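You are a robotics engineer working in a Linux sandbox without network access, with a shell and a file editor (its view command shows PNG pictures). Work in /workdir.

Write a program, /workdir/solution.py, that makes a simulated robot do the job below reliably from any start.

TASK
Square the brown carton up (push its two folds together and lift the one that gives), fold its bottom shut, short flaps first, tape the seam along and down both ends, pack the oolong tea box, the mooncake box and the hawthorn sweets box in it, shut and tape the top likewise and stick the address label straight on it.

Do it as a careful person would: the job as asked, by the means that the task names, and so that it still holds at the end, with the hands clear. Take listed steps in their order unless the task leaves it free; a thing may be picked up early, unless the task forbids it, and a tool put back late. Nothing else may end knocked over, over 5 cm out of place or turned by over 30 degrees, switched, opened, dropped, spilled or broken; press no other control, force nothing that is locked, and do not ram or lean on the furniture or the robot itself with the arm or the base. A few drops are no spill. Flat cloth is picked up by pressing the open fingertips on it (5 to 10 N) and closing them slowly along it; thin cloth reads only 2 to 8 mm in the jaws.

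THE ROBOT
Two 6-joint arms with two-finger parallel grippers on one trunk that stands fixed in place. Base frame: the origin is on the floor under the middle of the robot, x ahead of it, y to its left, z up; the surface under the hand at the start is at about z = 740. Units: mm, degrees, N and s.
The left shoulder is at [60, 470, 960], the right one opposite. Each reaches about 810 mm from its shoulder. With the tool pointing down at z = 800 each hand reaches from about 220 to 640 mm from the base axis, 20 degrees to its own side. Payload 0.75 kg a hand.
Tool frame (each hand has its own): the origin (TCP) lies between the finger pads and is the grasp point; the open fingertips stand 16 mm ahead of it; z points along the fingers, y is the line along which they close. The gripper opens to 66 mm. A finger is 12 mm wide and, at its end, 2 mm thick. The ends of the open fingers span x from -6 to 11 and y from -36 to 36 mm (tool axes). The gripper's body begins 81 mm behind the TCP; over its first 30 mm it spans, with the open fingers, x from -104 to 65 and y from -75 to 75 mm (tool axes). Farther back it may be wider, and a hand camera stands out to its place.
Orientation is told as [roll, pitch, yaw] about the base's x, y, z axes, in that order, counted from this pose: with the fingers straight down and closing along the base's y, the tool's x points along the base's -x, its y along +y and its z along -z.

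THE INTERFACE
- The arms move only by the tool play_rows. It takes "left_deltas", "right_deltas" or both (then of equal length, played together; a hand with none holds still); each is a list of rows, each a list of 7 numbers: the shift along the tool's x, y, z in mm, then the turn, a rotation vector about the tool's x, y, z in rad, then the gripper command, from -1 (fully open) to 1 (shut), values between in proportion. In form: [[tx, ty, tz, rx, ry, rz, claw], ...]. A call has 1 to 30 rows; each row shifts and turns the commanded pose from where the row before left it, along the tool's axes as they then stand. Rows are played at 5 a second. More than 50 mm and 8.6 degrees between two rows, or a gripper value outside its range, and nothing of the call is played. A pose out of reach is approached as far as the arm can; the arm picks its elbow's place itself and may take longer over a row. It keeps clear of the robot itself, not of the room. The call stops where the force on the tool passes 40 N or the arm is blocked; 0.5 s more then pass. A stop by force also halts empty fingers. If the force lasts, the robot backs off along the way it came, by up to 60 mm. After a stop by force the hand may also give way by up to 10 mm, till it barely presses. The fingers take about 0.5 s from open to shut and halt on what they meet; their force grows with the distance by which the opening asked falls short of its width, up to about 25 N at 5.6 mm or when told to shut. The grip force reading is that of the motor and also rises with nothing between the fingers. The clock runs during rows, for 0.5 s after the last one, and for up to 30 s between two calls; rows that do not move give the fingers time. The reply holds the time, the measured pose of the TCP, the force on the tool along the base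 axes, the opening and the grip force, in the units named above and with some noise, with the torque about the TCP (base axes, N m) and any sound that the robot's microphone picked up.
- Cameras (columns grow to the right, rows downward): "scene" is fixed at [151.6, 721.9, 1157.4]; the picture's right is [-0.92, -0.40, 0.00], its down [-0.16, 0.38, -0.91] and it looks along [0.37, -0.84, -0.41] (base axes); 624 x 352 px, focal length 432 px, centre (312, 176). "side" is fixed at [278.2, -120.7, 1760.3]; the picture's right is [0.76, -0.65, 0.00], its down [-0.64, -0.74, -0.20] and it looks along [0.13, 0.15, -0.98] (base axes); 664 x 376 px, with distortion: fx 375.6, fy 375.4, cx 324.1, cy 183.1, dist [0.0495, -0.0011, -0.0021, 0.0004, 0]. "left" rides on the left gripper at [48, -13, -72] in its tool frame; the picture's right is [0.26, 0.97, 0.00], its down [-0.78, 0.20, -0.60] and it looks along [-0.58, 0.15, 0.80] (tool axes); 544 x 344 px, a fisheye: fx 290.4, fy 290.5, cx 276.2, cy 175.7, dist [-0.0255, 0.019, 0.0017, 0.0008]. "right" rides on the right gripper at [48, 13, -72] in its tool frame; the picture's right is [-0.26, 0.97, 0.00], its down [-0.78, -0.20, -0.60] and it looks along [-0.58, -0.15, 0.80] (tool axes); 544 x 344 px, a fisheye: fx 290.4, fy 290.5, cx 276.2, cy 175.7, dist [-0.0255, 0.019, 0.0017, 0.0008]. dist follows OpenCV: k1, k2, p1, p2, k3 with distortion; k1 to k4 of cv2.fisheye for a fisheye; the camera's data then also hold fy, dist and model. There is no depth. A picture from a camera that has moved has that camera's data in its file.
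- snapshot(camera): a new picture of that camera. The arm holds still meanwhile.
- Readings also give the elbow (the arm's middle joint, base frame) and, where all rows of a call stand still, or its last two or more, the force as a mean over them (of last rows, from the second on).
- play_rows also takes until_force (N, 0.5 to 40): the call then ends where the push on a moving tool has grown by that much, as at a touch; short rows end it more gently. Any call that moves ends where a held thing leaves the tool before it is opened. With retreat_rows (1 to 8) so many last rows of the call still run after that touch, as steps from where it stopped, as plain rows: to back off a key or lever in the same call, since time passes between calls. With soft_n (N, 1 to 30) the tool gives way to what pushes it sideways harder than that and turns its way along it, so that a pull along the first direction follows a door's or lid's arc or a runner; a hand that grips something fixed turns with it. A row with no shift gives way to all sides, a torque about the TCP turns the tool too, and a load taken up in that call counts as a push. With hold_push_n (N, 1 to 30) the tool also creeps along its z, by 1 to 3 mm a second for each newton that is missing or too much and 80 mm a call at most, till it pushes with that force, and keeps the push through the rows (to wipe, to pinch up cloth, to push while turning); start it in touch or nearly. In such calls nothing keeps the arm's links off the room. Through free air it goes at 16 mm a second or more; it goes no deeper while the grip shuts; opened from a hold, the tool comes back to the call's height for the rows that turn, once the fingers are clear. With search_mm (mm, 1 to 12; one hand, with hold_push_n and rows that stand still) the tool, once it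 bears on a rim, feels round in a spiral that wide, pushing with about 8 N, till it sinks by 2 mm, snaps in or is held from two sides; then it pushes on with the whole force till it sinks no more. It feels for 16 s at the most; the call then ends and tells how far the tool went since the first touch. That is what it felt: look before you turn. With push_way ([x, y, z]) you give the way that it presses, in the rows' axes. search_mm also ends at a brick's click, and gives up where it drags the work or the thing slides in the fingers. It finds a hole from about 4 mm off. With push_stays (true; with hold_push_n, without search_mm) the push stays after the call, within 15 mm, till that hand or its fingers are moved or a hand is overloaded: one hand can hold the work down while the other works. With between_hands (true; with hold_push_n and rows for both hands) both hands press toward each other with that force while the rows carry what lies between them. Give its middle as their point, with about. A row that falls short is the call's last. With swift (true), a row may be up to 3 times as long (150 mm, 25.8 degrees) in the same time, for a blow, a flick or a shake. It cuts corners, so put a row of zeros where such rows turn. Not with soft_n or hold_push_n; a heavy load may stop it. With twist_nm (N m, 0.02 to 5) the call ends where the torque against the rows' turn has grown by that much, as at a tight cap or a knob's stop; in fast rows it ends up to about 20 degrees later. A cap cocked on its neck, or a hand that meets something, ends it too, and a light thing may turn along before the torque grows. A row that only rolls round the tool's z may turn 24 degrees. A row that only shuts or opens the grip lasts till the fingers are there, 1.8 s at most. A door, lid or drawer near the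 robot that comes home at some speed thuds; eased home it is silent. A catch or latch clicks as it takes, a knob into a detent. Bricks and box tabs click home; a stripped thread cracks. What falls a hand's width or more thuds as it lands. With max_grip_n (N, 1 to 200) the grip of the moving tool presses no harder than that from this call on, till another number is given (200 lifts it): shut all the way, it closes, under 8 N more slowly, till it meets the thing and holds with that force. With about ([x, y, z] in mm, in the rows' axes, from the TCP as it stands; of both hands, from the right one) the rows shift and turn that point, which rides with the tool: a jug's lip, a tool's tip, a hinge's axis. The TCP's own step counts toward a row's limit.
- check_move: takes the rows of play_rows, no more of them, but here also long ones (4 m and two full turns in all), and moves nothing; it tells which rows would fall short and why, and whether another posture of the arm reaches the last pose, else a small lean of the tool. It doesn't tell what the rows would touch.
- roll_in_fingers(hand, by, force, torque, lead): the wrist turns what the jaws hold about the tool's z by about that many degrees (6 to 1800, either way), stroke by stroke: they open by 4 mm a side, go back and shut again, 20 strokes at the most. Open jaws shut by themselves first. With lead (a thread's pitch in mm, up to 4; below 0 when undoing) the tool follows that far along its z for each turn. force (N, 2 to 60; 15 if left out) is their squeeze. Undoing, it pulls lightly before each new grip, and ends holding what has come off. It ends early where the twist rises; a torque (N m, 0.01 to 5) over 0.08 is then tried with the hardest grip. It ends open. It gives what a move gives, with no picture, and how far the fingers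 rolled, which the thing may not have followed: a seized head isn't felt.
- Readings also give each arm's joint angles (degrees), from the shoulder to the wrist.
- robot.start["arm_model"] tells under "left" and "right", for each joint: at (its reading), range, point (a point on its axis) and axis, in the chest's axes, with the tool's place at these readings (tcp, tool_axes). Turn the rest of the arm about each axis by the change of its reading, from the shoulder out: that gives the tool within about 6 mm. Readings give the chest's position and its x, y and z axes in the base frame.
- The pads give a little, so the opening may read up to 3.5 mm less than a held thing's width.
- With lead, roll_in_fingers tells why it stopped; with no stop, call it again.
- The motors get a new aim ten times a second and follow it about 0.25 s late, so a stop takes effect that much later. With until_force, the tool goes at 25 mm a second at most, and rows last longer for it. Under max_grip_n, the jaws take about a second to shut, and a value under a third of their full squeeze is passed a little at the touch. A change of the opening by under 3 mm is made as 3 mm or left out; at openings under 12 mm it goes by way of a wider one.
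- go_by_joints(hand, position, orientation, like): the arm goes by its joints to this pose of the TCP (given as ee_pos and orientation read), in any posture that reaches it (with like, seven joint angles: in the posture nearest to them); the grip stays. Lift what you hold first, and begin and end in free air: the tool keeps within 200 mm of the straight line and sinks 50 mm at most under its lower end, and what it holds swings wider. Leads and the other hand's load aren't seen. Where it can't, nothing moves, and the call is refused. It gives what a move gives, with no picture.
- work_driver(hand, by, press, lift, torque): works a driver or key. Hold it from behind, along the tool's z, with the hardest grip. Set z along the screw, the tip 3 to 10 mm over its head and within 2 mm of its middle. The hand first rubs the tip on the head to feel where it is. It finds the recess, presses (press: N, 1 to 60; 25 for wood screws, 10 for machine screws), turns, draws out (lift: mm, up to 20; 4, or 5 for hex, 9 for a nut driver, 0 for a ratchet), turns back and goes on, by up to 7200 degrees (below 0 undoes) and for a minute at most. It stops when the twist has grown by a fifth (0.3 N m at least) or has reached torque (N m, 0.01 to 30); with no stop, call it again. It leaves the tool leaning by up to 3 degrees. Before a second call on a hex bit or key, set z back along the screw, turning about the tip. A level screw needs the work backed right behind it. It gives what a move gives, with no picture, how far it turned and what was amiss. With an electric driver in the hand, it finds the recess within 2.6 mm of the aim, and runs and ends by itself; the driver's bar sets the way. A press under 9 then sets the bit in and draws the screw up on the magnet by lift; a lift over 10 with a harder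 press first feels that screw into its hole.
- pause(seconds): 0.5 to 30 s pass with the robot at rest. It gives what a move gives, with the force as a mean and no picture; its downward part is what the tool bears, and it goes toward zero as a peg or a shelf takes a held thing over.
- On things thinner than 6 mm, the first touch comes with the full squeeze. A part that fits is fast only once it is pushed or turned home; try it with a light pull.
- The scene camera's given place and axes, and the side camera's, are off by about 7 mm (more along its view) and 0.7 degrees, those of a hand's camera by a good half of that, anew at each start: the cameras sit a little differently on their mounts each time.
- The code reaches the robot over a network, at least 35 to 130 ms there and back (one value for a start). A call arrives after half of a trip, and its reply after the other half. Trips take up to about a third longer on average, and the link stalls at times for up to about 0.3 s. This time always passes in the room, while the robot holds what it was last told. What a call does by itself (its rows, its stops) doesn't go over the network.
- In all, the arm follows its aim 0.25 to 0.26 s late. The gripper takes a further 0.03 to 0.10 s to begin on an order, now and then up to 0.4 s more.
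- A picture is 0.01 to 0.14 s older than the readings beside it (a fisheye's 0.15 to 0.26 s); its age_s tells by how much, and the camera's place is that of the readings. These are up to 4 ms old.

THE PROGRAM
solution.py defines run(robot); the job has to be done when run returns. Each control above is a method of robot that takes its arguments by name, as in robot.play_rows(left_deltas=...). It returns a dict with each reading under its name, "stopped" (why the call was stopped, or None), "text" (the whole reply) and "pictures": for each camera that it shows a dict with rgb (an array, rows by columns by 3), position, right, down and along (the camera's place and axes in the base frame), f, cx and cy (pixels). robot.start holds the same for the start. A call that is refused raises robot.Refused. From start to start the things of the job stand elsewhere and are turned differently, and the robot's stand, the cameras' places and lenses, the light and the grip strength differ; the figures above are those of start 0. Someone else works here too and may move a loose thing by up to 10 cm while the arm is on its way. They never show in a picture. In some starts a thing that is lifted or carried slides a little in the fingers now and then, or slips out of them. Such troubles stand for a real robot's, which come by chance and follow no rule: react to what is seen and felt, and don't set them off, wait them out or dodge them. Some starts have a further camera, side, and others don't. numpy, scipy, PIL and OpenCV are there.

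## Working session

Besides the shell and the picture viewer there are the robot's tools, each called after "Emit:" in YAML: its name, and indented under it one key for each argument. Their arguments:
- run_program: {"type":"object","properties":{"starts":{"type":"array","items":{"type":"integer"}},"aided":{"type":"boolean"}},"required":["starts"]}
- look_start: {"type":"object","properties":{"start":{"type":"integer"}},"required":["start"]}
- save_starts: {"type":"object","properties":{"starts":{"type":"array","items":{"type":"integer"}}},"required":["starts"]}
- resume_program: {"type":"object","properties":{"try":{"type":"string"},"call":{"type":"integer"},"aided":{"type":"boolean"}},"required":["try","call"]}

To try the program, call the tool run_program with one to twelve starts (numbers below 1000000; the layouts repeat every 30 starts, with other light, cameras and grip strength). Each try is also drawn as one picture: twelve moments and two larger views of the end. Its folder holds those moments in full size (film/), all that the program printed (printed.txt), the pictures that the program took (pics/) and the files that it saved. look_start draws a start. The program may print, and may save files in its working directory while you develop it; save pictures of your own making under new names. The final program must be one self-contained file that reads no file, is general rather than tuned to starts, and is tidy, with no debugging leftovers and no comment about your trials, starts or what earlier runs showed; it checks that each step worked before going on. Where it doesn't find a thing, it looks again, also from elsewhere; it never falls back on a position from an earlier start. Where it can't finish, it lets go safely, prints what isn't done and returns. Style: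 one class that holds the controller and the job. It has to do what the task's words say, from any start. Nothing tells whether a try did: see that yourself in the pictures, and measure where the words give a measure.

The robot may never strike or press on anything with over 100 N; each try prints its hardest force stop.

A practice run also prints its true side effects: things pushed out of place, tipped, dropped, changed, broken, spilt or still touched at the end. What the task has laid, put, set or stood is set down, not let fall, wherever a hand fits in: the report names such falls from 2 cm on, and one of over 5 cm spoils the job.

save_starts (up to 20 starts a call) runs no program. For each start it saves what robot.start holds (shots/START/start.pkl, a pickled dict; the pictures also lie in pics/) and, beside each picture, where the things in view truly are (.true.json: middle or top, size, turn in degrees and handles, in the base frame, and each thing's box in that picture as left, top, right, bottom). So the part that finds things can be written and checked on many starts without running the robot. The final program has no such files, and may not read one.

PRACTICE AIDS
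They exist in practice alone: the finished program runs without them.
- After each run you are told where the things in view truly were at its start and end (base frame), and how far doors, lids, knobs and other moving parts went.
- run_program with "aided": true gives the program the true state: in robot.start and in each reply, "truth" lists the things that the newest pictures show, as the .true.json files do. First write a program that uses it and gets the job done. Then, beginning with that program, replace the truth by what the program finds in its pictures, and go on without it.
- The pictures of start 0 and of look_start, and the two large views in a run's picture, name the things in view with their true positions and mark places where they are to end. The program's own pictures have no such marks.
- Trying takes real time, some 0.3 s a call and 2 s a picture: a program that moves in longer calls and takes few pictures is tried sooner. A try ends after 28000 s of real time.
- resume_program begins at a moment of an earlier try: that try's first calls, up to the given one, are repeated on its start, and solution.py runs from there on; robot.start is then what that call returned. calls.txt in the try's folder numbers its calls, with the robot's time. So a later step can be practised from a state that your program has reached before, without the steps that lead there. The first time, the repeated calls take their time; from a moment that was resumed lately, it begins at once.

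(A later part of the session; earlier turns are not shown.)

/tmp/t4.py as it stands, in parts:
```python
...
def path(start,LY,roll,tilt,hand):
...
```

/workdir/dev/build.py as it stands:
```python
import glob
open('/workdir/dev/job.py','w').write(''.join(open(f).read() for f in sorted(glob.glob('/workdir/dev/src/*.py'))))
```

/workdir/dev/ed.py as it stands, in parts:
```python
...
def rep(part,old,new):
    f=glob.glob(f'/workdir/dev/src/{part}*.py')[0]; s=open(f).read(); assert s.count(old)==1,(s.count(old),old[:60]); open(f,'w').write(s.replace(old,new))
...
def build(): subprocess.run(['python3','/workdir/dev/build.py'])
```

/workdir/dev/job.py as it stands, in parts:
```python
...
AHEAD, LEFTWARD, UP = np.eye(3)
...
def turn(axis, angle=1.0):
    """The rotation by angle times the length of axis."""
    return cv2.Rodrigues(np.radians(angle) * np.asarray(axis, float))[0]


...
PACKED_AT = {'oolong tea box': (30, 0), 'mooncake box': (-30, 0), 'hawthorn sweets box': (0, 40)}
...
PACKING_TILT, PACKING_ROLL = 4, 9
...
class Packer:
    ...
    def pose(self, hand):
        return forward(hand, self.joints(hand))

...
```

```bash
cd /workdir; cat dev/70_pack.py 2>/dev/null || ls dev
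```

```text
__pycache__
build.py
cal.py
camerr.py
d.sh
design.py
dry.py
dry2.py
dry3.py
ed.py
errfit.py
geo.py
job.py
lay.py
lay2.py
lib.py
mont.py
p.sh
pnp.py
pre.py
reach.py
s.sh
sq.py
src
src_105
st
st2
st2_old
t.py
tl.py
tp.py
viz.py
wrap.py
```

```bash
cd /workdir; ls dev; cat dev/ed.py; grep -n "packed\|PACKED_AT" dev/job.py; wc dev/job.py
```

```text
__pycache__
build.py
cal.py
camerr.py
d.sh
design.py
dry.py
dry2.py
dry3.py
ed.py
errfit.py
geo.py
job.py
lay.py
lay2.py
lib.py
mont.py
p.sh
pnp.py
pre.py
reach.py
s.sh
sq.py
src
src_105
st
st2
st2_old
t.py
tl.py
tp.py
viz.py
wrap.py
"""usage: from ed import rep; rep('50', old, new)"""
import glob,subprocess
def rep(part,old,new):
    f=glob.glob(f'/workdir/dev/src/{part}*.py')[0]; s=open(f).read(); assert s.count(old)==1,(s.count(old),old[:60]); open(f,'w').write(s.replace(old,new))
def between(part,a,b,new):
    """replaces from the start of a up to (not including) b; b None = end of file"""
    f=glob.glob(f'/workdir/dev/src/{part}*.py')[0]; s=open(f).read(); assert s.count(a)==1,(s.count(a),a[:60]); i=s.index(a); j=len(s) if b is None else s.index(b,i+1); open(f,'w').write(s[:i]+new+s[j:])
def build(): subprocess.run(['python3','/workdir/dev/build.py'])
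461:PACKED_AT = {'oolong tea box': (30, 0), 'mooncake box': (-30, 0), 'hawthorn sweets box': (0, 40)}
598:        self.things, self.packed = {}, {}
1812:    def find_packed(self, name, views):
1815:        floor = FLOOR + PACKED_AT[name][1]
1830:        along, rest = PACKED_AT[name]
1833:            along = np.clip(np.mean([spot[0] for spot in self.packed.values()]), -8, 8)
1836:            axes = turn(UP, pose[2]) @ turn(LEFTWARD, -PACKING_ROLL * np.sign(PACKED_AT[name][0]))
1856:    def is_packed(self, name):
1861:            spot = self.find_packed(name, views)
1866:            self.packed[name] = place
1996:                *((f'pack the {name}', partial(self.pack_box, name), partial(self.is_packed, name)) for name in PACKED_AT),
  2026  12581 105836 dev/job.py
```

```bash
cd /workdir; cat dev/src/70_pack.py; sed -n 440,480p dev/job.py; cat dev/src/90_job.py
```

```text
    # ------------------------------------------------------------------------------ packing

    def packing_grip(self, name):
        """An upright grip on the middle of a box that lies flat, with the box moved first if it has none."""
        for _ in range(6):
            self.find_again(name)
            for grip in self.box_grips(name, (PACKING_TILT,)):
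                if abs(grip[1][0]) < 1:
                    return grip
            self.shift_box(name, norm(PLAN - PACKING_POSE[RIGHT][:2]) < 250)
        raise RuntimeError(f'there is no way to take the {name}')

    def find_packed(self, name, views):
        """Where views show a box inside the carton, in the carton's frame, or None."""
        colour, size = BOXES[name]
        floor = FLOOR + PACKED_AT[name][1]
        spots = corners(np.arange(-95, 96, 5), np.arange(-65, 66, 5), (floor + size[2],))
        points = placed(spots, self.things['carton'][1])
        seen = max((lookup(view['colour'], project(view, points), UNSEEN) == colour for view in views), key=np.sum)
        return spots[seen].mean(0) if 25 * seen.sum() > size[0] * size[1] / 4 else None

    def pack_box(self, name):
        """Sets a box down across the carton.

        The hand only just fits between the short flaps, so for a place off the middle it leans toward the middle.
        """
        grip = self.packing_grip(name)
        hand = grip[0]
        self.place_carton(PACKING_POSE[hand])
        pose = self.things['carton'][1]
        along, rest = PACKED_AT[name]
        _, width, height = np.ptp(self.things[name][0], axis=(0, 1))
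        if rest:
            along = np.clip(np.mean([spot[0] for spot in self.packed.values()]), -8, 8)

        def inside(side, lift):
            axes = turn(UP, pose[2]) @ turn(LEFTWARD, -PACKING_ROLL * np.sign(PACKED_AT[name][0]))
            return aim(placed(vec(along, 3 * side, FLOOR + rest + height + lift), pose),
                       axes @ facing(90 * side, PACKING_TILT))

        def roll(waypoint):
            return inverse(hand, waypoint['place'], waypoint['axes'])[5]

        taking = roll(self.gripping(grip, self.things[name][1]))
        side = min((1, -1), key=lambda side: abs(roll(inside(side, 0)) - taking) + 9 * max(0, abs(roll(inside(side, 0))) - 160))
        above = 190 - FLOOR - rest
        raised = self.gripping(grip, (*PARKING[hand], self.things[name][1][2]), 195)
        if not self.take_box(name, grip):
            raise RuntimeError(f'the {name} is not in the hand')
        self.travel({hand: raised})
        self.travel({hand: inside(side, above)})
        self.go({hand: [inside(side, 95)]}, SLOW, rest=1)
        self.settle(hand)
        self.go({hand: [inside(side, 2)]}, CREEP, rest=1)
        self.release(hand, width - 2, above)

    def is_packed(self, name):
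        """Whether a box is in the carton, or else on the table."""
        self.find_standing()

        def finder(views):
            spot = self.find_packed(name, views)
            return self.find_box(name, views) if spot is None else (None, spot)

        shape, place = self.insist(finder, name)
        if shape is None:
            self.packed[name] = place
            del self.things[name]
        return shape is None


# ------------------------------------------------------------------------------------ things

# The flat carton, about its middle. The fold that gives is at +x, the bottom flaps are at -y.
FLAT = np.concatenate([block((-170, -30), (-47, 47), (0, 8)), block((-166.5, -33.5), (-117, 117), (4, 8)),
                       block((-30, 170), (-51, 51), (0, 12)), block((-26.5, 166.5), (-121, 121), (9, 12)),
                       block((-166.5, 26.5), (-121, 121), (0, 3))])
FLAT_RIM = np.concatenate([corners(np.linspace(-170, 170, 15), (-121, 121), (0,)),
                           corners((-170, 170), np.linspace(-121, 121, 11), (0,))])
FINGER_LANE = block((-215, 260), (-45, 45), (0, 1))
SQUARING_ROOM = np.concatenate([FLAT_RIM, corners((-240, -205), (-25, 0, 25), (0,)),
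                                corners((200, 235, 270), (-70, 0, 70), (0,)),
                                corners((300,), (-25, 25), (0,))])
LONG_HINGE, SHORT_HINGE = 51, 47  # from the middle of the walls
ON_FLAPS, ON_BOTTOM = LONG_HINGE + 70, LONG_HINGE + 3  # heights of that middle over the table
PIVOT = 24  # from that middle toward the open end
STRAIGHT, FOLDED = (0, 0, 0, 0), (90, 90, 90, 90)
BOXES = {'mooncake box': (RED, (110, 56, 36)), 'hawthorn sweets box': (YELLOW, (85, 45, 32)),
         'oolong tea box': (GREEN, (105, 54, 40))}
# Where each box goes: along the carton, and how far above its floor. The last lies on the other two.
PACKED_AT = {'oolong tea box': (30, 0), 'mooncake box': (-30, 0), 'hawthorn sweets box': (0, 40)}
FLOOR = 6
# The tape gun's x runs from the handle toward the roller, and its z away from its side plate.
GUN_HANDLE = block((-153, -27), (-29, -9), (-17, 17))
GUN_HUB, GUN_ROLL = disc(vec(35.5, 8, 25), 37), disc(vec(35.5, 8, 24), 55)
GUN_BULK = np.concatenate([GUN_HANDLE, GUN_ROLL, block((80, 154), (-63, -5), (-29, 29))])
GUN_ROLLER, ROLLER_RADIUS = vec(141.5, -50.5, 0), 10
GUN_HOLD, GUN_TAIL, GUN_PIVOT, HANDLE_WIDTH = vec(-50, -19, -6), vec(-132, -19, 0), vec(-46, -19, -12), 23
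GUN_DROOP = 46  # by which it is let swing down in the fingers
# The ways in which it can lie: its roll, its pitch and the height of its middle.
ON_PLATE, PLATE_UP, ON_BACK, ON_BELLY = GUN_LIES = (0, 0, 29), (180, 3, 25), (-90, 22, 49), (90, 6, 45)
# The label's x runs from its free end into the feeder.
LABEL = block((-57, 57), (-38, 38), (74.5, 75))
FEEDER = block((-34, 84), (-60, 60), (0, 75))


def box_shape(size):
    return block((-size[0] / 2, size[0] / 2), (-size[1] / 2, size[1] / 2), (0, size[2]))


    # -------------------------------------------------------------------------- the whole job

    def back_off(self, hand, loaded):
        """Draws a hand back along its fingers and up, as far as its joints allow."""
        claw = self.goal[hand]['claw']
        self.move({hand: [aim(claw=claw if loaded else min(claw, opening(20)), push=NO_PUSH)]}, rest=2)
        for way, distance in (-self.goal[hand]['axes'][:, 2], 0 if loaded else 50), (UP, 150):
            goal, free = self.goal[hand], 0
            while free < distance and (goal['place'] + free * way)[2] < TABLE + 400 and joint_margin(
                    inverse(hand, goal['place'] + (free + 10) * way, goal['axes'], goal['q'])) > 1:
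                free += 10
            self.move({hand: [self.shifted(hand, free * way)]}, SLOW)

    def withdraw(self):
        """Brings both hands to rest from wherever a step has failed, and sets down what they still hold."""
        for again in range(3):
            try:
                self.wait(1)
                if self.gun_grip is not None and self.width(LEFT) < 10:
                    self.contact[LEFT], self.gun_grip = FINGERTIPS, None
                if self.held_box and self.width(self.held_box[1][0]) < 10:
                    self.held_box = None
                loaded = LEFT if self.gun_grip is not None else self.held_box and self.held_box[1][0]
                for hand in sorted(HANDS, key=lambda hand: -self.pose(hand)[0][2]):
                    if hand == LEFT and self.gun_grip is not None and not again:
                        self.lift_gun_off()
                    else:
                        self.back_off(hand, hand == loaded)
                self.retire(*(hand for hand in HANDS if hand != loaded))
                if self.gun_grip is not None:
                    self.return_gun()
                elif self.held_box:
                    self.set_box_down(self.things[self.held_box[0]][1])
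                return self.retire(*HANDS)
            except (RuntimeError, self.robot.Refused) as trouble:
                print(f'While withdrawing: {trouble}')

    def steps(self):
        """The job in order: what is to be done, the action, and the check that it has worked."""
        return [('find the things', self.survey, lambda: self.furniture is not None),
                ('square the carton', self.square, self.is_square),
                ('stand it on end', self.stand_up, self.is_standing),
                ('shut and tape the bottom', self.seal, self.is_sealed),
                ('put the tape gun back', self.tidy_gun, self.is_gun_home),
                ('turn the carton over', self.turn_over, self.is_upright),
                ('spread the top flaps', self.spread_flaps, self.is_spread),
                *((f'pack the {name}', partial(self.pack_box, name), partial(self.is_packed, name)) for name in PACKED_AT),
                ('shut and tape the top', self.seal, self.is_sealed),
                ('stick the label on', self.label, self.is_labelled),
                ('put the tape gun back', self.tidy_gun, self.is_gun_home)]

    def achieve(self, task, action, check):
        """Acts till the check finds the task done. False if it never does."""
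        for self.attempt in range(6):
            try:
                action()
            except (RuntimeError, self.robot.Refused) as trouble:
                print(f'Trying to {task}: {trouble}')
                self.withdraw()
            try:
                if check():
                    return True
            except (RuntimeError, self.robot.Refused) as trouble:
                print(f'Checking on the attempt to {task}: {trouble}')
                self.withdraw()
        return False

    def work(self):
        steps = self.steps()
        while steps and self.achieve(*steps[0]):
            steps.pop(0)
        self.withdraw() if steps else self.retire(*HANDS)
        print('Not done: ' + ', '.join(step[0] for step in steps) if steps else 'The job is done.')


def run(robot):
    Packer(robot).work()
```

```bash
cd /workdir; cat > /tmp/e1.py <<'EOF'
import sys; sys.path.insert(0,'dev')
from ed import *
rep('70', """        if rest:
            along = np.clip(np.mean([spot[0] for spot in self.packed.values()]), -8, 8)

        def inside(side, lift):
            axes = turn(UP, pose[2]) @ turn(LEFTWARD, -PACKING_ROLL * np.sign(PACKED_AT[name][0]))
""", """
        def inside(side, lift):
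            axes = turn(UP, pose[2]) @ turn(LEFTWARD, 0 if rest else -PACKING_ROLL * np.sign(along))
""")
rep('70', """            self.packed[name] = place
""", "")
rep('30', "self.things, self.packed = {}, {}", "self.things = {}")
rep('20', "'hawthorn sweets box': (0, 40)}", "'hawthorn sweets box': (3, 40)}")
build()
EOF
python3 /tmp/e1.py; grep -n "packed" dev/job.py; sed -n '/def is_packed/,/return shape is None/p' dev/job.py; cat dev/d.sh; python3 -m pyflakes dev/job.py 2>&1 | head
```

```text
1812:    def find_packed(self, name, views):
1854:    def is_packed(self, name):
1859:            spot = self.find_packed(name, views)
1993:                *((f'pack the {name}', partial(self.pack_box, name), partial(self.is_packed, name)) for name in PACKED_AT),
    def is_packed(self, name):
        """Whether a box is in the carton, or else on the table."""
        self.find_standing()

        def finder(views):
            spot = self.find_packed(name, views)
            return self.find_box(name, views) if spot is None else (None, spot)

        shape, place = self.insist(finder, name)
        if shape is None:
            del self.things[name]
        return shape is None
#!/bin/bash
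# filtered dry run
cd /workdir; n=$1; shift
(python3 dev/dry3.py $n ${@:-$(seq 0 14)} > /tmp/d1.txt 2>&1 & [ -z "$1" ] && python3 dev/dry3.py $n $(seq 15 29) > /tmp/d2.txt 2>&1 || : > /tmp/d2.txt; wait)
cat /tmp/d1.txt /tmp/d2.txt | sed -E 's/arms [0-9]+ <tape_seam[^>]*>//; s/room -4[0-9] <release[^>]*>//; s/t=[0-9]+ calls [0-9]+ pics [0-9]+//; s/array//g' | grep -E "<|FAIL|Error|File" | cut -c1-220
python3.13: No module named pyflakes
```

```bash
cd /workdir; cat dev/src/60_tape.py
```

```text
    # --------------------------------------------------------------------------------- tape

    def gun_grasp(self, pose, droop=0, lift=0, hold=GUN_HOLD):
        """The waypoint on the handle of the gun that lies at a pose, or that droops onto its roller there."""
        reach = GUN_ROLLER[0] - hold[0]
        shift = vec(reach * (1 - cos(droop)) + 29 * sin(droop), 0, reach * sin(droop) - 29 * (1 - cos(droop)) + lift)
        place = placed(lying_gun(hold, tuple(pose[3:])) + shift, pose)
        roll = inverse(LEFT, place, facing(pose[2] + 180, 0))[5]
        return aim(place, facing(pose[2] + 180 + np.clip(roll, -169, 169) - roll, 0))

    def hold_gun(self, slid=0):
        """Notes the gun's place and axes in the tool frame, when it has slid so far in the fingers."""
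        taken = facing(180, 0).T
        seat = taken @ turn(LEFTWARD, GUN_DROOP)
        offset = taken @ (GUN_PIVOT - GUN_HOLD) + seat @ (slid * AHEAD - GUN_PIVOT)
        self.gun_grip, self.contact[LEFT] = (offset, seat), offset + seat @ GUN_ROLLER

    def grip_handle(self, hold):
        """Looks at the gun from close by and grips its handle lightly. Whether it is between the fingers."""
        shape, pose = self.things['gun']
        red = np.concatenate(gun_parts(tuple(pose[3:]))[0])
        self.travel({LEFT: {**self.gun_grasp(pose, 0, 130, hold), 'claw': opening(46)}}, rest=2)
        seen, support = fit(lambda v: placed(red, v), pose[:3], (5, 10, 4), self.look(LEFT), (RED,))
        if support < .5 or norm(seen - pose[:3]) > 15:
            return False
        pose[:3] = seen
        self.go({LEFT: [self.gun_grasp(pose, 0, 45, hold)]}, rest=1)
        self.settle(LEFT)
        if not self.move({LEFT: [self.gun_grasp(pose, hold=hold)]}, CREEP, rest=1) or self.lag(LEFT)[2] > 6:
            return False
        self.settle(LEFT)
        self.move({LEFT: [aim(claw=SHUT)]}, rest=5, max_grip_n=12)
        return self.holds(LEFT, HANDLE_WIDTH, 7)

    def take_gun(self):
        """Takes the gun by its handle with the left hand, and raises it till it stands on its roller.

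        The grip is light till the handle has risen, so that the gun comes to hang more in line with the fingers.
        """
        for _ in range(9):
            pose = self.locate_gun((LEFT,))
            lie = tuple(pose[3:])
            if lie in (ON_BACK, ON_BELLY):
                self.drag({LEFT: [placed(vec(35, aside * np.sign(lie[0]), 85), pose) for aside in (-55, 30)]}, 0)
                continue
            hold = GUN_TAIL if lie == PLATE_UP else GUN_HOLD
            relief = self.relief('gun') * (norm(pose[:2] - self.gun_home[:2]) > 40)
            if not all(self.is_clear(LEFT, self.gun_grasp(pose, droop, lift, hold), 46, relief)
                       for droop, lift in ((0, 8), (0, 130), (GUN_DROOP, 0))):
                self.draw('gun', lying_gun(vec(30, 0, 0), lie) + 25 * UP, LEFT, GUN_LANDING, 90, 9)
                continue
            if self.grip_handle(hold):
                if lie == PLATE_UP:
                    self.turn_gun_over()
                    continue
                self.move({LEFT: [{**self.gun_grasp(pose, droop), 'push': 3 * UP}
                                  for droop in np.linspace(0, GUN_DROOP, 5)[1:]]}, SLOW, rest=1)
                self.move({LEFT: [aim()]}, rest=3, max_grip_n=200)
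                self.hold_gun()
                if self.holds(LEFT, HANDLE_WIDTH, 7) and self.move({LEFT: [self.carrying(pose)]}):
                    return
            self.contact[LEFT], self.gun_grip = FINGERTIPS, None
            self.move({LEFT: [aim(claw=opening(46), push=NO_PUSH), aim(), self.shifted(LEFT, 60 * UP)]}, SLOW)
        raise RuntimeError('the tape gun cannot be taken')

    def carrying(self, pose):
        """The waypoint that has the gun hanging a little over a pose, and drawn back if that is far out."""
        hanging = self.gun_grasp(pose, GUN_DROOP, 50)
        outward = (hanging['place'] - SHOULDER[LEFT]) * (1, 1, 0)
        return aim(hanging['place'] - unit(outward) * max(0, norm(outward) - 425), hanging['axes'], push=NO_PUSH)

    def turn_gun_over(self):
        """Lifts the gun by the end of its handle till it hangs, and lays it down on its plate.

        A nod of the hand swings it through the light grip, to the other side of the fingers.
        """
        angle = self.things['gun'][1][2]
        hanging, axes = self.gun_grasp(vec(*(400, 400) + 132 * heading(angle)[:2], angle, *PLATE_UP), 0, 305, GUN_TAIL).values()
        self.go({LEFT: [aim((self.goal[LEFT]['place'] + hanging) / 2 + 40 * heading(angle), axes), aim(hanging)]}, SLOW)
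        nods = (aim(hanging, turn(heading(angle - 90), nod) @ axes) for nod in (45, 35, 25))
        self.go({LEFT: [next((nod for nod in nods if reaches(LEFT, nod)), aim()), aim(axes=axes)]}, SLOW)
        arc = [self.gun_grasp(GUN_LANDING, droop, hold=GUN_TAIL) for droop in np.linspace(90, 1, 10)]
        self.travel({LEFT: self.gun_grasp(GUN_LANDING, 90, 40, GUN_TAIL)}, rest=3)
        self.go({LEFT: arc}, SLOW)
        self.release(LEFT, HANDLE_WIDTH + 13, HOVER)

    def gun_aim(self, roller, axes, push=NO_PUSH):
        """The waypoint that has the roller's middle at a place and the gun along these axes."""
        tool = axes @ self.gun_grip[1].T
        return aim(roller - tool @ self.contact[LEFT], tool, push=push)

    def upright_gun(self, x, y):
        """The waypoint on the way to and from the carton, where the gun hangs straight down."""
        return self.gun_aim(vec(x, y, TABLE + 140), turn(UP, 75) @ gun_axes(0))

    def roller(self):
        """Where the roller is: along the seam from its middle, to the left of it, and over it."""
        pose = self.things['carton'][1]
        place, axes = self.pose(LEFT)
        return (place + axes @ self.contact[LEFT] - placed(UP * (self.level + ON_BOTTOM), pose)) @ turn(UP, pose[2])

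    def rolling(self, along, height, lean, aside=0, forward=0, down=0):
        """The waypoint that has the roller's middle at a place by the seam, and pushes it along the seam and down.

        Under load the gun swings to the left in the fingers, most of all on the far end.
        """
        pose = self.things['carton'][1]
        body = turn(UP, pose[2])
        aside += self.tape_aside + np.interp(along, (-110, -86, 92, 110), (0, -8, -10, -16))
        roller = placed(vec(along, aside, self.level + ON_BOTTOM + height), pose)
        return self.gun_aim(roller, body @ gun_axes(lean), body @ vec(forward, 0, -down))

    def tape_runs(self, *strokes):
        """Plays strokes of the gun, each a list of waypoints. Whether the tape was heard coming off its roll."""
        rips = self.rips
        for stroke in strokes:
            self.go({LEFT: stroke}, CREEP, rest=1)
        return self.rips > rips

    def tape_near_end(self, width):
        """Rolls up the near end, pressing hard enough to prise the fingers apart from this width.

        The tape takes only near the middle, so a silent stroke is repeated to the side.
        """
        for self.tape_aside in (0, 13, -13, 26):
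            self.go({LEFT: [self.rolling(-132, -10, -5), self.rolling(-132, -TAPE_DROP, -5)]}, rest=1)
            for force in (13, 16, 19):
                self.go({LEFT: [self.rolling(-ON_END, -TAPE_DROP, -5, forward=force)]}, CREEP, rest=1)
                if self.width(LEFT) > width + 1.4:
                    break
            if self.tape_runs([self.rolling(-ON_END, -10, -5, forward=force), self.rolling(-ON_END, -6, -5, forward=5)]):
                return
        self.tape_aside = 0

    def land_roller(self, width):
        """Sets the roller on the near end of the seam, feels how far the gun has slid, and returns the place.

        While the fingers are prised apart from this width, the gun is swung back in them.
        """
        def swung():
            return 12 * np.clip(self.width(LEFT) - width, 0, 2.5)

        for along, height in (-84, 26), (-72, 36), (-60, 46):
            self.go({LEFT: [self.rolling(-ON_END, height, -5, forward=5)]}, CREEP)
            along += swung()
            self.go({LEFT: [self.rolling(along, height, 3), self.rolling(along, -4, 5)]}, CREEP, rest=1)
            if self.lag(LEFT)[2] > 5 and self.roller()[0] - swung() > -95:
                self.hold_gun(np.clip(self.lag(LEFT)[2] - ROLLER_RADIUS - 4, -10, 25))
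                self.go({LEFT: [self.rolling(along, ROLLER_RADIUS, 5, down=TOP_PRESS)]}, CREEP)
                return along
        raise RuntimeError('the roller does not come onto the seam')

    def on_seam(self, along, lift=0):
        return self.rolling(along, ROLLER_RADIUS + lift, 7, down=0 if lift else TOP_PRESS)

    def tape_seam(self, first):
        """Rolls along the seam in stretches. A silent one is repeated to each side, where both flaps stay under the roller."""
        for start, stop in itertools.pairwise(np.linspace(first, 92, 4)):
            back = max(first, start - 25)
            for aside in (*self.tape_aside + vec(12, -10, 0), None):
                runs = self.tape_runs([self.on_seam(stop)])
                if self.lag(LEFT)[2] < -12:
                    if self.roller()[0] < 65:
                        raise RuntimeError('the roller has left the carton')
                    return self.go({LEFT: [self.on_seam(stop + 8, 4), self.on_seam(stop - 15, 4), self.on_seam(stop - 15)]}, CREEP)
                if runs or aside is None:
                    break
                self.go({LEFT: [self.on_seam(stop, 4)]}, CREEP)
                self.tape_aside = aside
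                self.go({LEFT: [self.on_seam(back, 4), self.on_seam(back)]}, CREEP)

    def round_far_edge(self, aside):
        """Tips the gun over the far edge and presses the roller on the end, lower if it runs back onto the top."""
        self.go({LEFT: [self.rolling(96, 18, 12), self.rolling(108, 18, 45)]}, SLOW)
        for height in (-8, -18, -28):
            self.go({LEFT: [self.rolling(126, 10, 72, aside)]}, SLOW)
            self.go({LEFT: [self.rolling(126, height, 78, aside), self.rolling(ON_END, height, 80, aside, -10)]}, CREEP, rest=2)
            if self.roller()[0] > 100:
                return

    def tape_far_end(self):
        """Rolls down the far end and tears the tape off.

        After a silent stroke a short strip is laid over that edge, further to the side.
        """
        for again, aside in enumerate(np.roll((0, -13, 13), -self.bad_strips)):
            if again:
                self.go({LEFT: [self.rolling(120, 40, 12), self.on_seam(55, 25)]})
                self.go({LEFT: [self.on_seam(55, 1), self.on_seam(55), self.on_seam(92)]}, CREEP)
            self.round_far_edge(aside)
            runs = self.tape_runs([self.rolling(ON_END, -56, 80, aside, -10)])
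            self.go({LEFT: [self.rolling(135, 8 - TAPE_DROP, 60), self.rolling(205, 30 - TAPE_DROP, 40)]}, SLOW)
            self.go({LEFT: [self.rolling(190, 40, 25)]})
            if runs:
                return

    def seen_along(self):
        """How much further along its seam the fixed cameras see the carton than it is thought to be."""
        shape, pose = self.things['carton']
        seen, support = fit(lambda v: placed(shape, v), pose[:3], (12, 12, 3), self.look(*self.fixed_cameras), CARTON_COLOURS)
        return (seen - pose[:3]) @ heading(pose[2]) if support > .4 else np.nan

    def follow_carton(self, untouched):
        """Notes how far the gun has pushed the carton since it was seen untouched."""
        pose, pushed = self.things['carton'][1], self.seen_along() - untouched
        if pushed > 10:
            pose[:2] += (pushed - 3) * heading(pose[2])[:2]

    def way_in(self):
        """The waypoints that lead the gun from the left of the carton to its near end."""
        return [self.rolling(-50, 35, 0, 130), self.rolling(-132, 30, 0, 70), self.rolling(-132, 0, -3, 30)]

    def lay_tape(self):
        """Lays one strip over the carton, while the right hand keeps it from being dragged along."""
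        width, untouched, self.tape_aside = self.width(LEFT), self.seen_along(), 0
        self.travel({LEFT: self.upright_gun(350, 270)})
        self.travel({LEFT: self.way_in()[0]})
        self.go({LEFT: self.way_in()[1:]})
        self.tape_near_end(width)
        self.follow_carton(untouched)
        first = self.land_roller(width)
        self.go({RIGHT: [self.astride(HOLD_AT, 0, 15), self.beside(HOLD_AT, 0, 15), self.beside(0, 0, 15)]})
        self.go({RIGHT: [self.beside(0, 0), self.beside(0, 15)]}, CREEP)
        self.tape_seam(first)
        self.follow_carton(untouched)
        self.go({RIGHT: [self.beside(0, 0, 15), self.beside(-55, 0, 15), self.astride(-70, 0, 15)]})
        self.go({RIGHT: [self.astride(-70, 0), self.astride(-70, 15)]}, CREEP)
        self.tape_far_end()
        self.bad_strips += 1
        self.go({RIGHT: [self.astride(-70, 0, 90)]})

    def lift_gun_off(self):
        """Takes the gun clear of the carton from wherever it is at it."""
        along, aside, height = self.roller()
        if abs(along) > 220 or aside > 110:
            return
        if along < -95:
            way = [self.rolling(-132, min(height, 0), -5, max(aside, 0)), *self.way_in()[::-1]]
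        elif along > 95:
            way = [self.rolling(135, height, 60), self.rolling(205, height + 20, 40), self.rolling(190, 40, 25)]
        else:
            way = [self.rolling(along, 40, 5), self.rolling(along, 40, 0, 130)]
        self.move({LEFT: way}, SLOW)

    def beside(self, along, force, lift=0):
        """The waypoint of the right hand beside the gun's way, where it keeps the tape from dragging the carton."""
        pose = self.things['carton'][1]
        axes = facing(pose[2] + np.interp(along, (0, HOLD_AT), (75, 42)), 45)
        return tip_aim(placed(vec(along, -61, self.level + ON_BOTTOM + lift), pose), axes, opening(30), -force * UP, 1)

    def return_gun(self):
        """Lays the gun down where it lay, roller first."""
        self.travel({LEFT: self.upright_gun(420, 320)})
        self.travel({LEFT: self.carrying(self.gun_home)})
        self.go({LEFT: [self.gun_grasp(self.gun_home, GUN_DROOP, 35)]}, rest=1)
        self.contact[LEFT], self.gun_grip = FINGERTIPS, None
        self.move({LEFT: [{**self.gun_grasp(self.gun_home, GUN_DROOP), 'push': 3 * UP}]}, CREEP)
        self.move({LEFT: [{**self.gun_grasp(self.gun_home, droop), 'push': UP}
                          for droop in np.linspace(GUN_DROOP, 1, 5)]}, SLOW, max_grip_n=12)
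        self.things['gun'] = lying_gun(GUN_BULK, ON_PLATE), self.gun_home.copy()
        self.release(LEFT, HANDLE_WIDTH + 13, HOVER)

    def is_gun_home(self):
        off = self.locate_gun() - self.gun_home
        return norm(off[:2]) < 38 and abs(wrap(off[2])) < 20 and not off[3:].any()

    def tidy_gun(self):
        if not self.is_gun_home():
            self.take_gun()
            self.return_gun()

    def is_taped(self):
        """Whether the seam and 50 mm of each end are more orange than the card beside them."""
        pose = self.things['carton'][1]
        stations = np.r_[-151:-120:15, -80:81:20, 121:152:15]
        runs, asides = np.meshgrid(stations, (-50, -42, -10, 0, 10, 42, 50), indexing='ij')
        heights = self.level + ON_BOTTOM - np.maximum(0, np.abs(runs) - 103)
        points = placed(np.dstack([np.clip(runs, -103, 103), asides, heights]), pose)
        normals = np.where(np.abs(stations)[:, None] > 103, np.outer(np.sign(stations), heading(pose[2])), UP)
        best = np.zeros(len(stations))
        for post in [REST, *ELSEWHERE]:
            for view in self.look_from(post):
                pixels = project(view, points)
                tint = np.log(lookup(view['light'][..., 0] / view['light'][..., 2], pixels, np.nan, order=1))
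                sight = view['eye'] - points[:, 3]
                shown = (sight * normals).sum(1) > .15 * norm(sight)
                shown &= np.isin(lookup(view['colour'], pixels, UNSEEN), (CARD, TAPE, YELLOW, DARK)).all(1)
                excess = np.median(tint[:, 2:5], 1) - np.median(tint[:, [0, 1, 5, 6]], 1)
                best = np.fmax(best, np.where(shown, excess, 0))
            if best.min() > .14:
                return True
        return False

    def shut_flaps(self):
        """Folds whatever flaps stand open, and leaves the right hand holding them down."""
        pose = self.things['carton'][1]
        if max(pose[3], pose[5]) < 25:
            self.place_carton(WORK_POSE)
            pose = self.things['carton'][1]
            for hold in (20, 30, 30):
                if min(pose[4], pose[6]) < 70:
                    self.fold_short_flaps(hold)
                    pose = self.find_standing(*((pose[3], far, pose[5], near)
                                                for far, near in itertools.product((86, 0), repeat=2)))
            if min(pose[4], pose[6]) < 55:
                raise RuntimeError('the short flaps do not stay down')
        if min(pose[3], pose[5]) > 80:
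            self.travel({RIGHT: self.astride(HOLD_AT, 0, 90)})
            self.go({RIGHT: [self.astride(HOLD_AT, 0, 15)]})
            self.go({RIGHT: [self.astride(HOLD_AT, 0), self.astride(HOLD_AT, 15)]}, CREEP)
        else:
            self.fold_long_flaps()
        pose = self.find_standing(FOLDED, (pose[3], 90, 90, 90), (90, 90, pose[5], 90), hands=(LEFT,))
        if min(pose[3:]) < 80:
            raise RuntimeError('a long flap has stayed open')

    def seal(self):
        """Folds the open end of the standing carton shut and tapes it."""
        if self.attempt:
            self.tidy_gun()
            self.find_standing()
        self.shut_flaps()
        self.take_gun()
        self.lay_tape()
        self.return_gun()

    def is_sealed(self):
        before = self.things['carton'][1][3:]
        pose = self.find_standing(FOLDED, before, *((angle, 86, angle, 86) for angle in (70, 45, 20, -10, -40)))
        sealed = min(pose[3:]) > 80 and self.is_taped()
        self.bad_strips *= not sealed
        return sealed
```

```bash
cd /workdir; cp dev/job.py solution.py; python3 -c "import solution"; time timeout 100 python3 dev/dry3.py 14 0 19 2>&1 | tail -8 | cut -c1-300; sed -n '/def locate_gun/,/^    def [a-z_]*(self.*):$/p' dev/job.py | head -40; sed -n '/def drag/,/^$/p' dev/job.py
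```

```text
0 shut and tap t=247 calls 88 pics 33 arms 9 <tape_seam:1628.tape_runs:1584 (238, 1)> joint 6 q6 20 room -48 <release:1021.bear:713 ('l', 0, array([507., 392., 750.]))>
0 shut and tap t=635 calls 240 pics 121 arms 9 <tape_seam:1628.tape_runs:1584 (238, 1)> joint 6 q6 15 room -48 <release:1021.bear:713 ('l', 0, array([507., 392., 750.]))>
19 shut and tap t=240 calls 87 pics 33 arms 9 <tape_seam:1628.tape_runs:1584 (238, 1)> joint 14 q6 20 room -48 <release:1021.bear:713 ('l', 0, array([415., 360., 750.]))>
19 shut and tap t=624 calls 238 pics 121 arms 9 <tape_seam:1628.tape_runs:1584 (238, 1)> joint 13 q6 15 room -48 <release:1021.bear:713 ('l', 0, array([415., 360., 750.]))>
    def locate_gun(self, hands=HANDS):
        """Finds the gun again. Unless it lies on its plate where it was, views from all posts decide."""
        before, views = self.things['gun'][1], []
        for post in [OVERVIEW, *ELSEWHERE[::-1]]:
            views += self.look_from(post, hands)
            found = self.find_gun(views)
            if found and tuple(found[1][3:]) == ON_PLATE and norm(found[1][:2] - before[:2]) < 25:
                break
        if not found:
            raise RuntimeError('the gun is not to be seen')
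        self.things['gun'] = found
        return found[1]

    def find_feeder(self, views):
    def drag(self, tracks, force):
        """Presses shut fingertips on the first points of {hand: points}, if with a force, and draws them along the rest."""
        def touching(hand, point):
            hinge = unit(np.cross(UP, SHOULDER[hand] - point))
            for tilt in range(0, 46, 3):
                waypoint = tip_aim(point + UP * 6 * sin(tilt), turn(hinge, tilt) @ TOOL_DOWN, SHUT)
                if all(reaches(hand, aim(waypoint['place'] + UP * lift, waypoint['axes']), 6) for lift in (0, 80)):
                    break
            return waypoint

real	0m17.947s
user	0m17.970s
sys	0m0.168s
```

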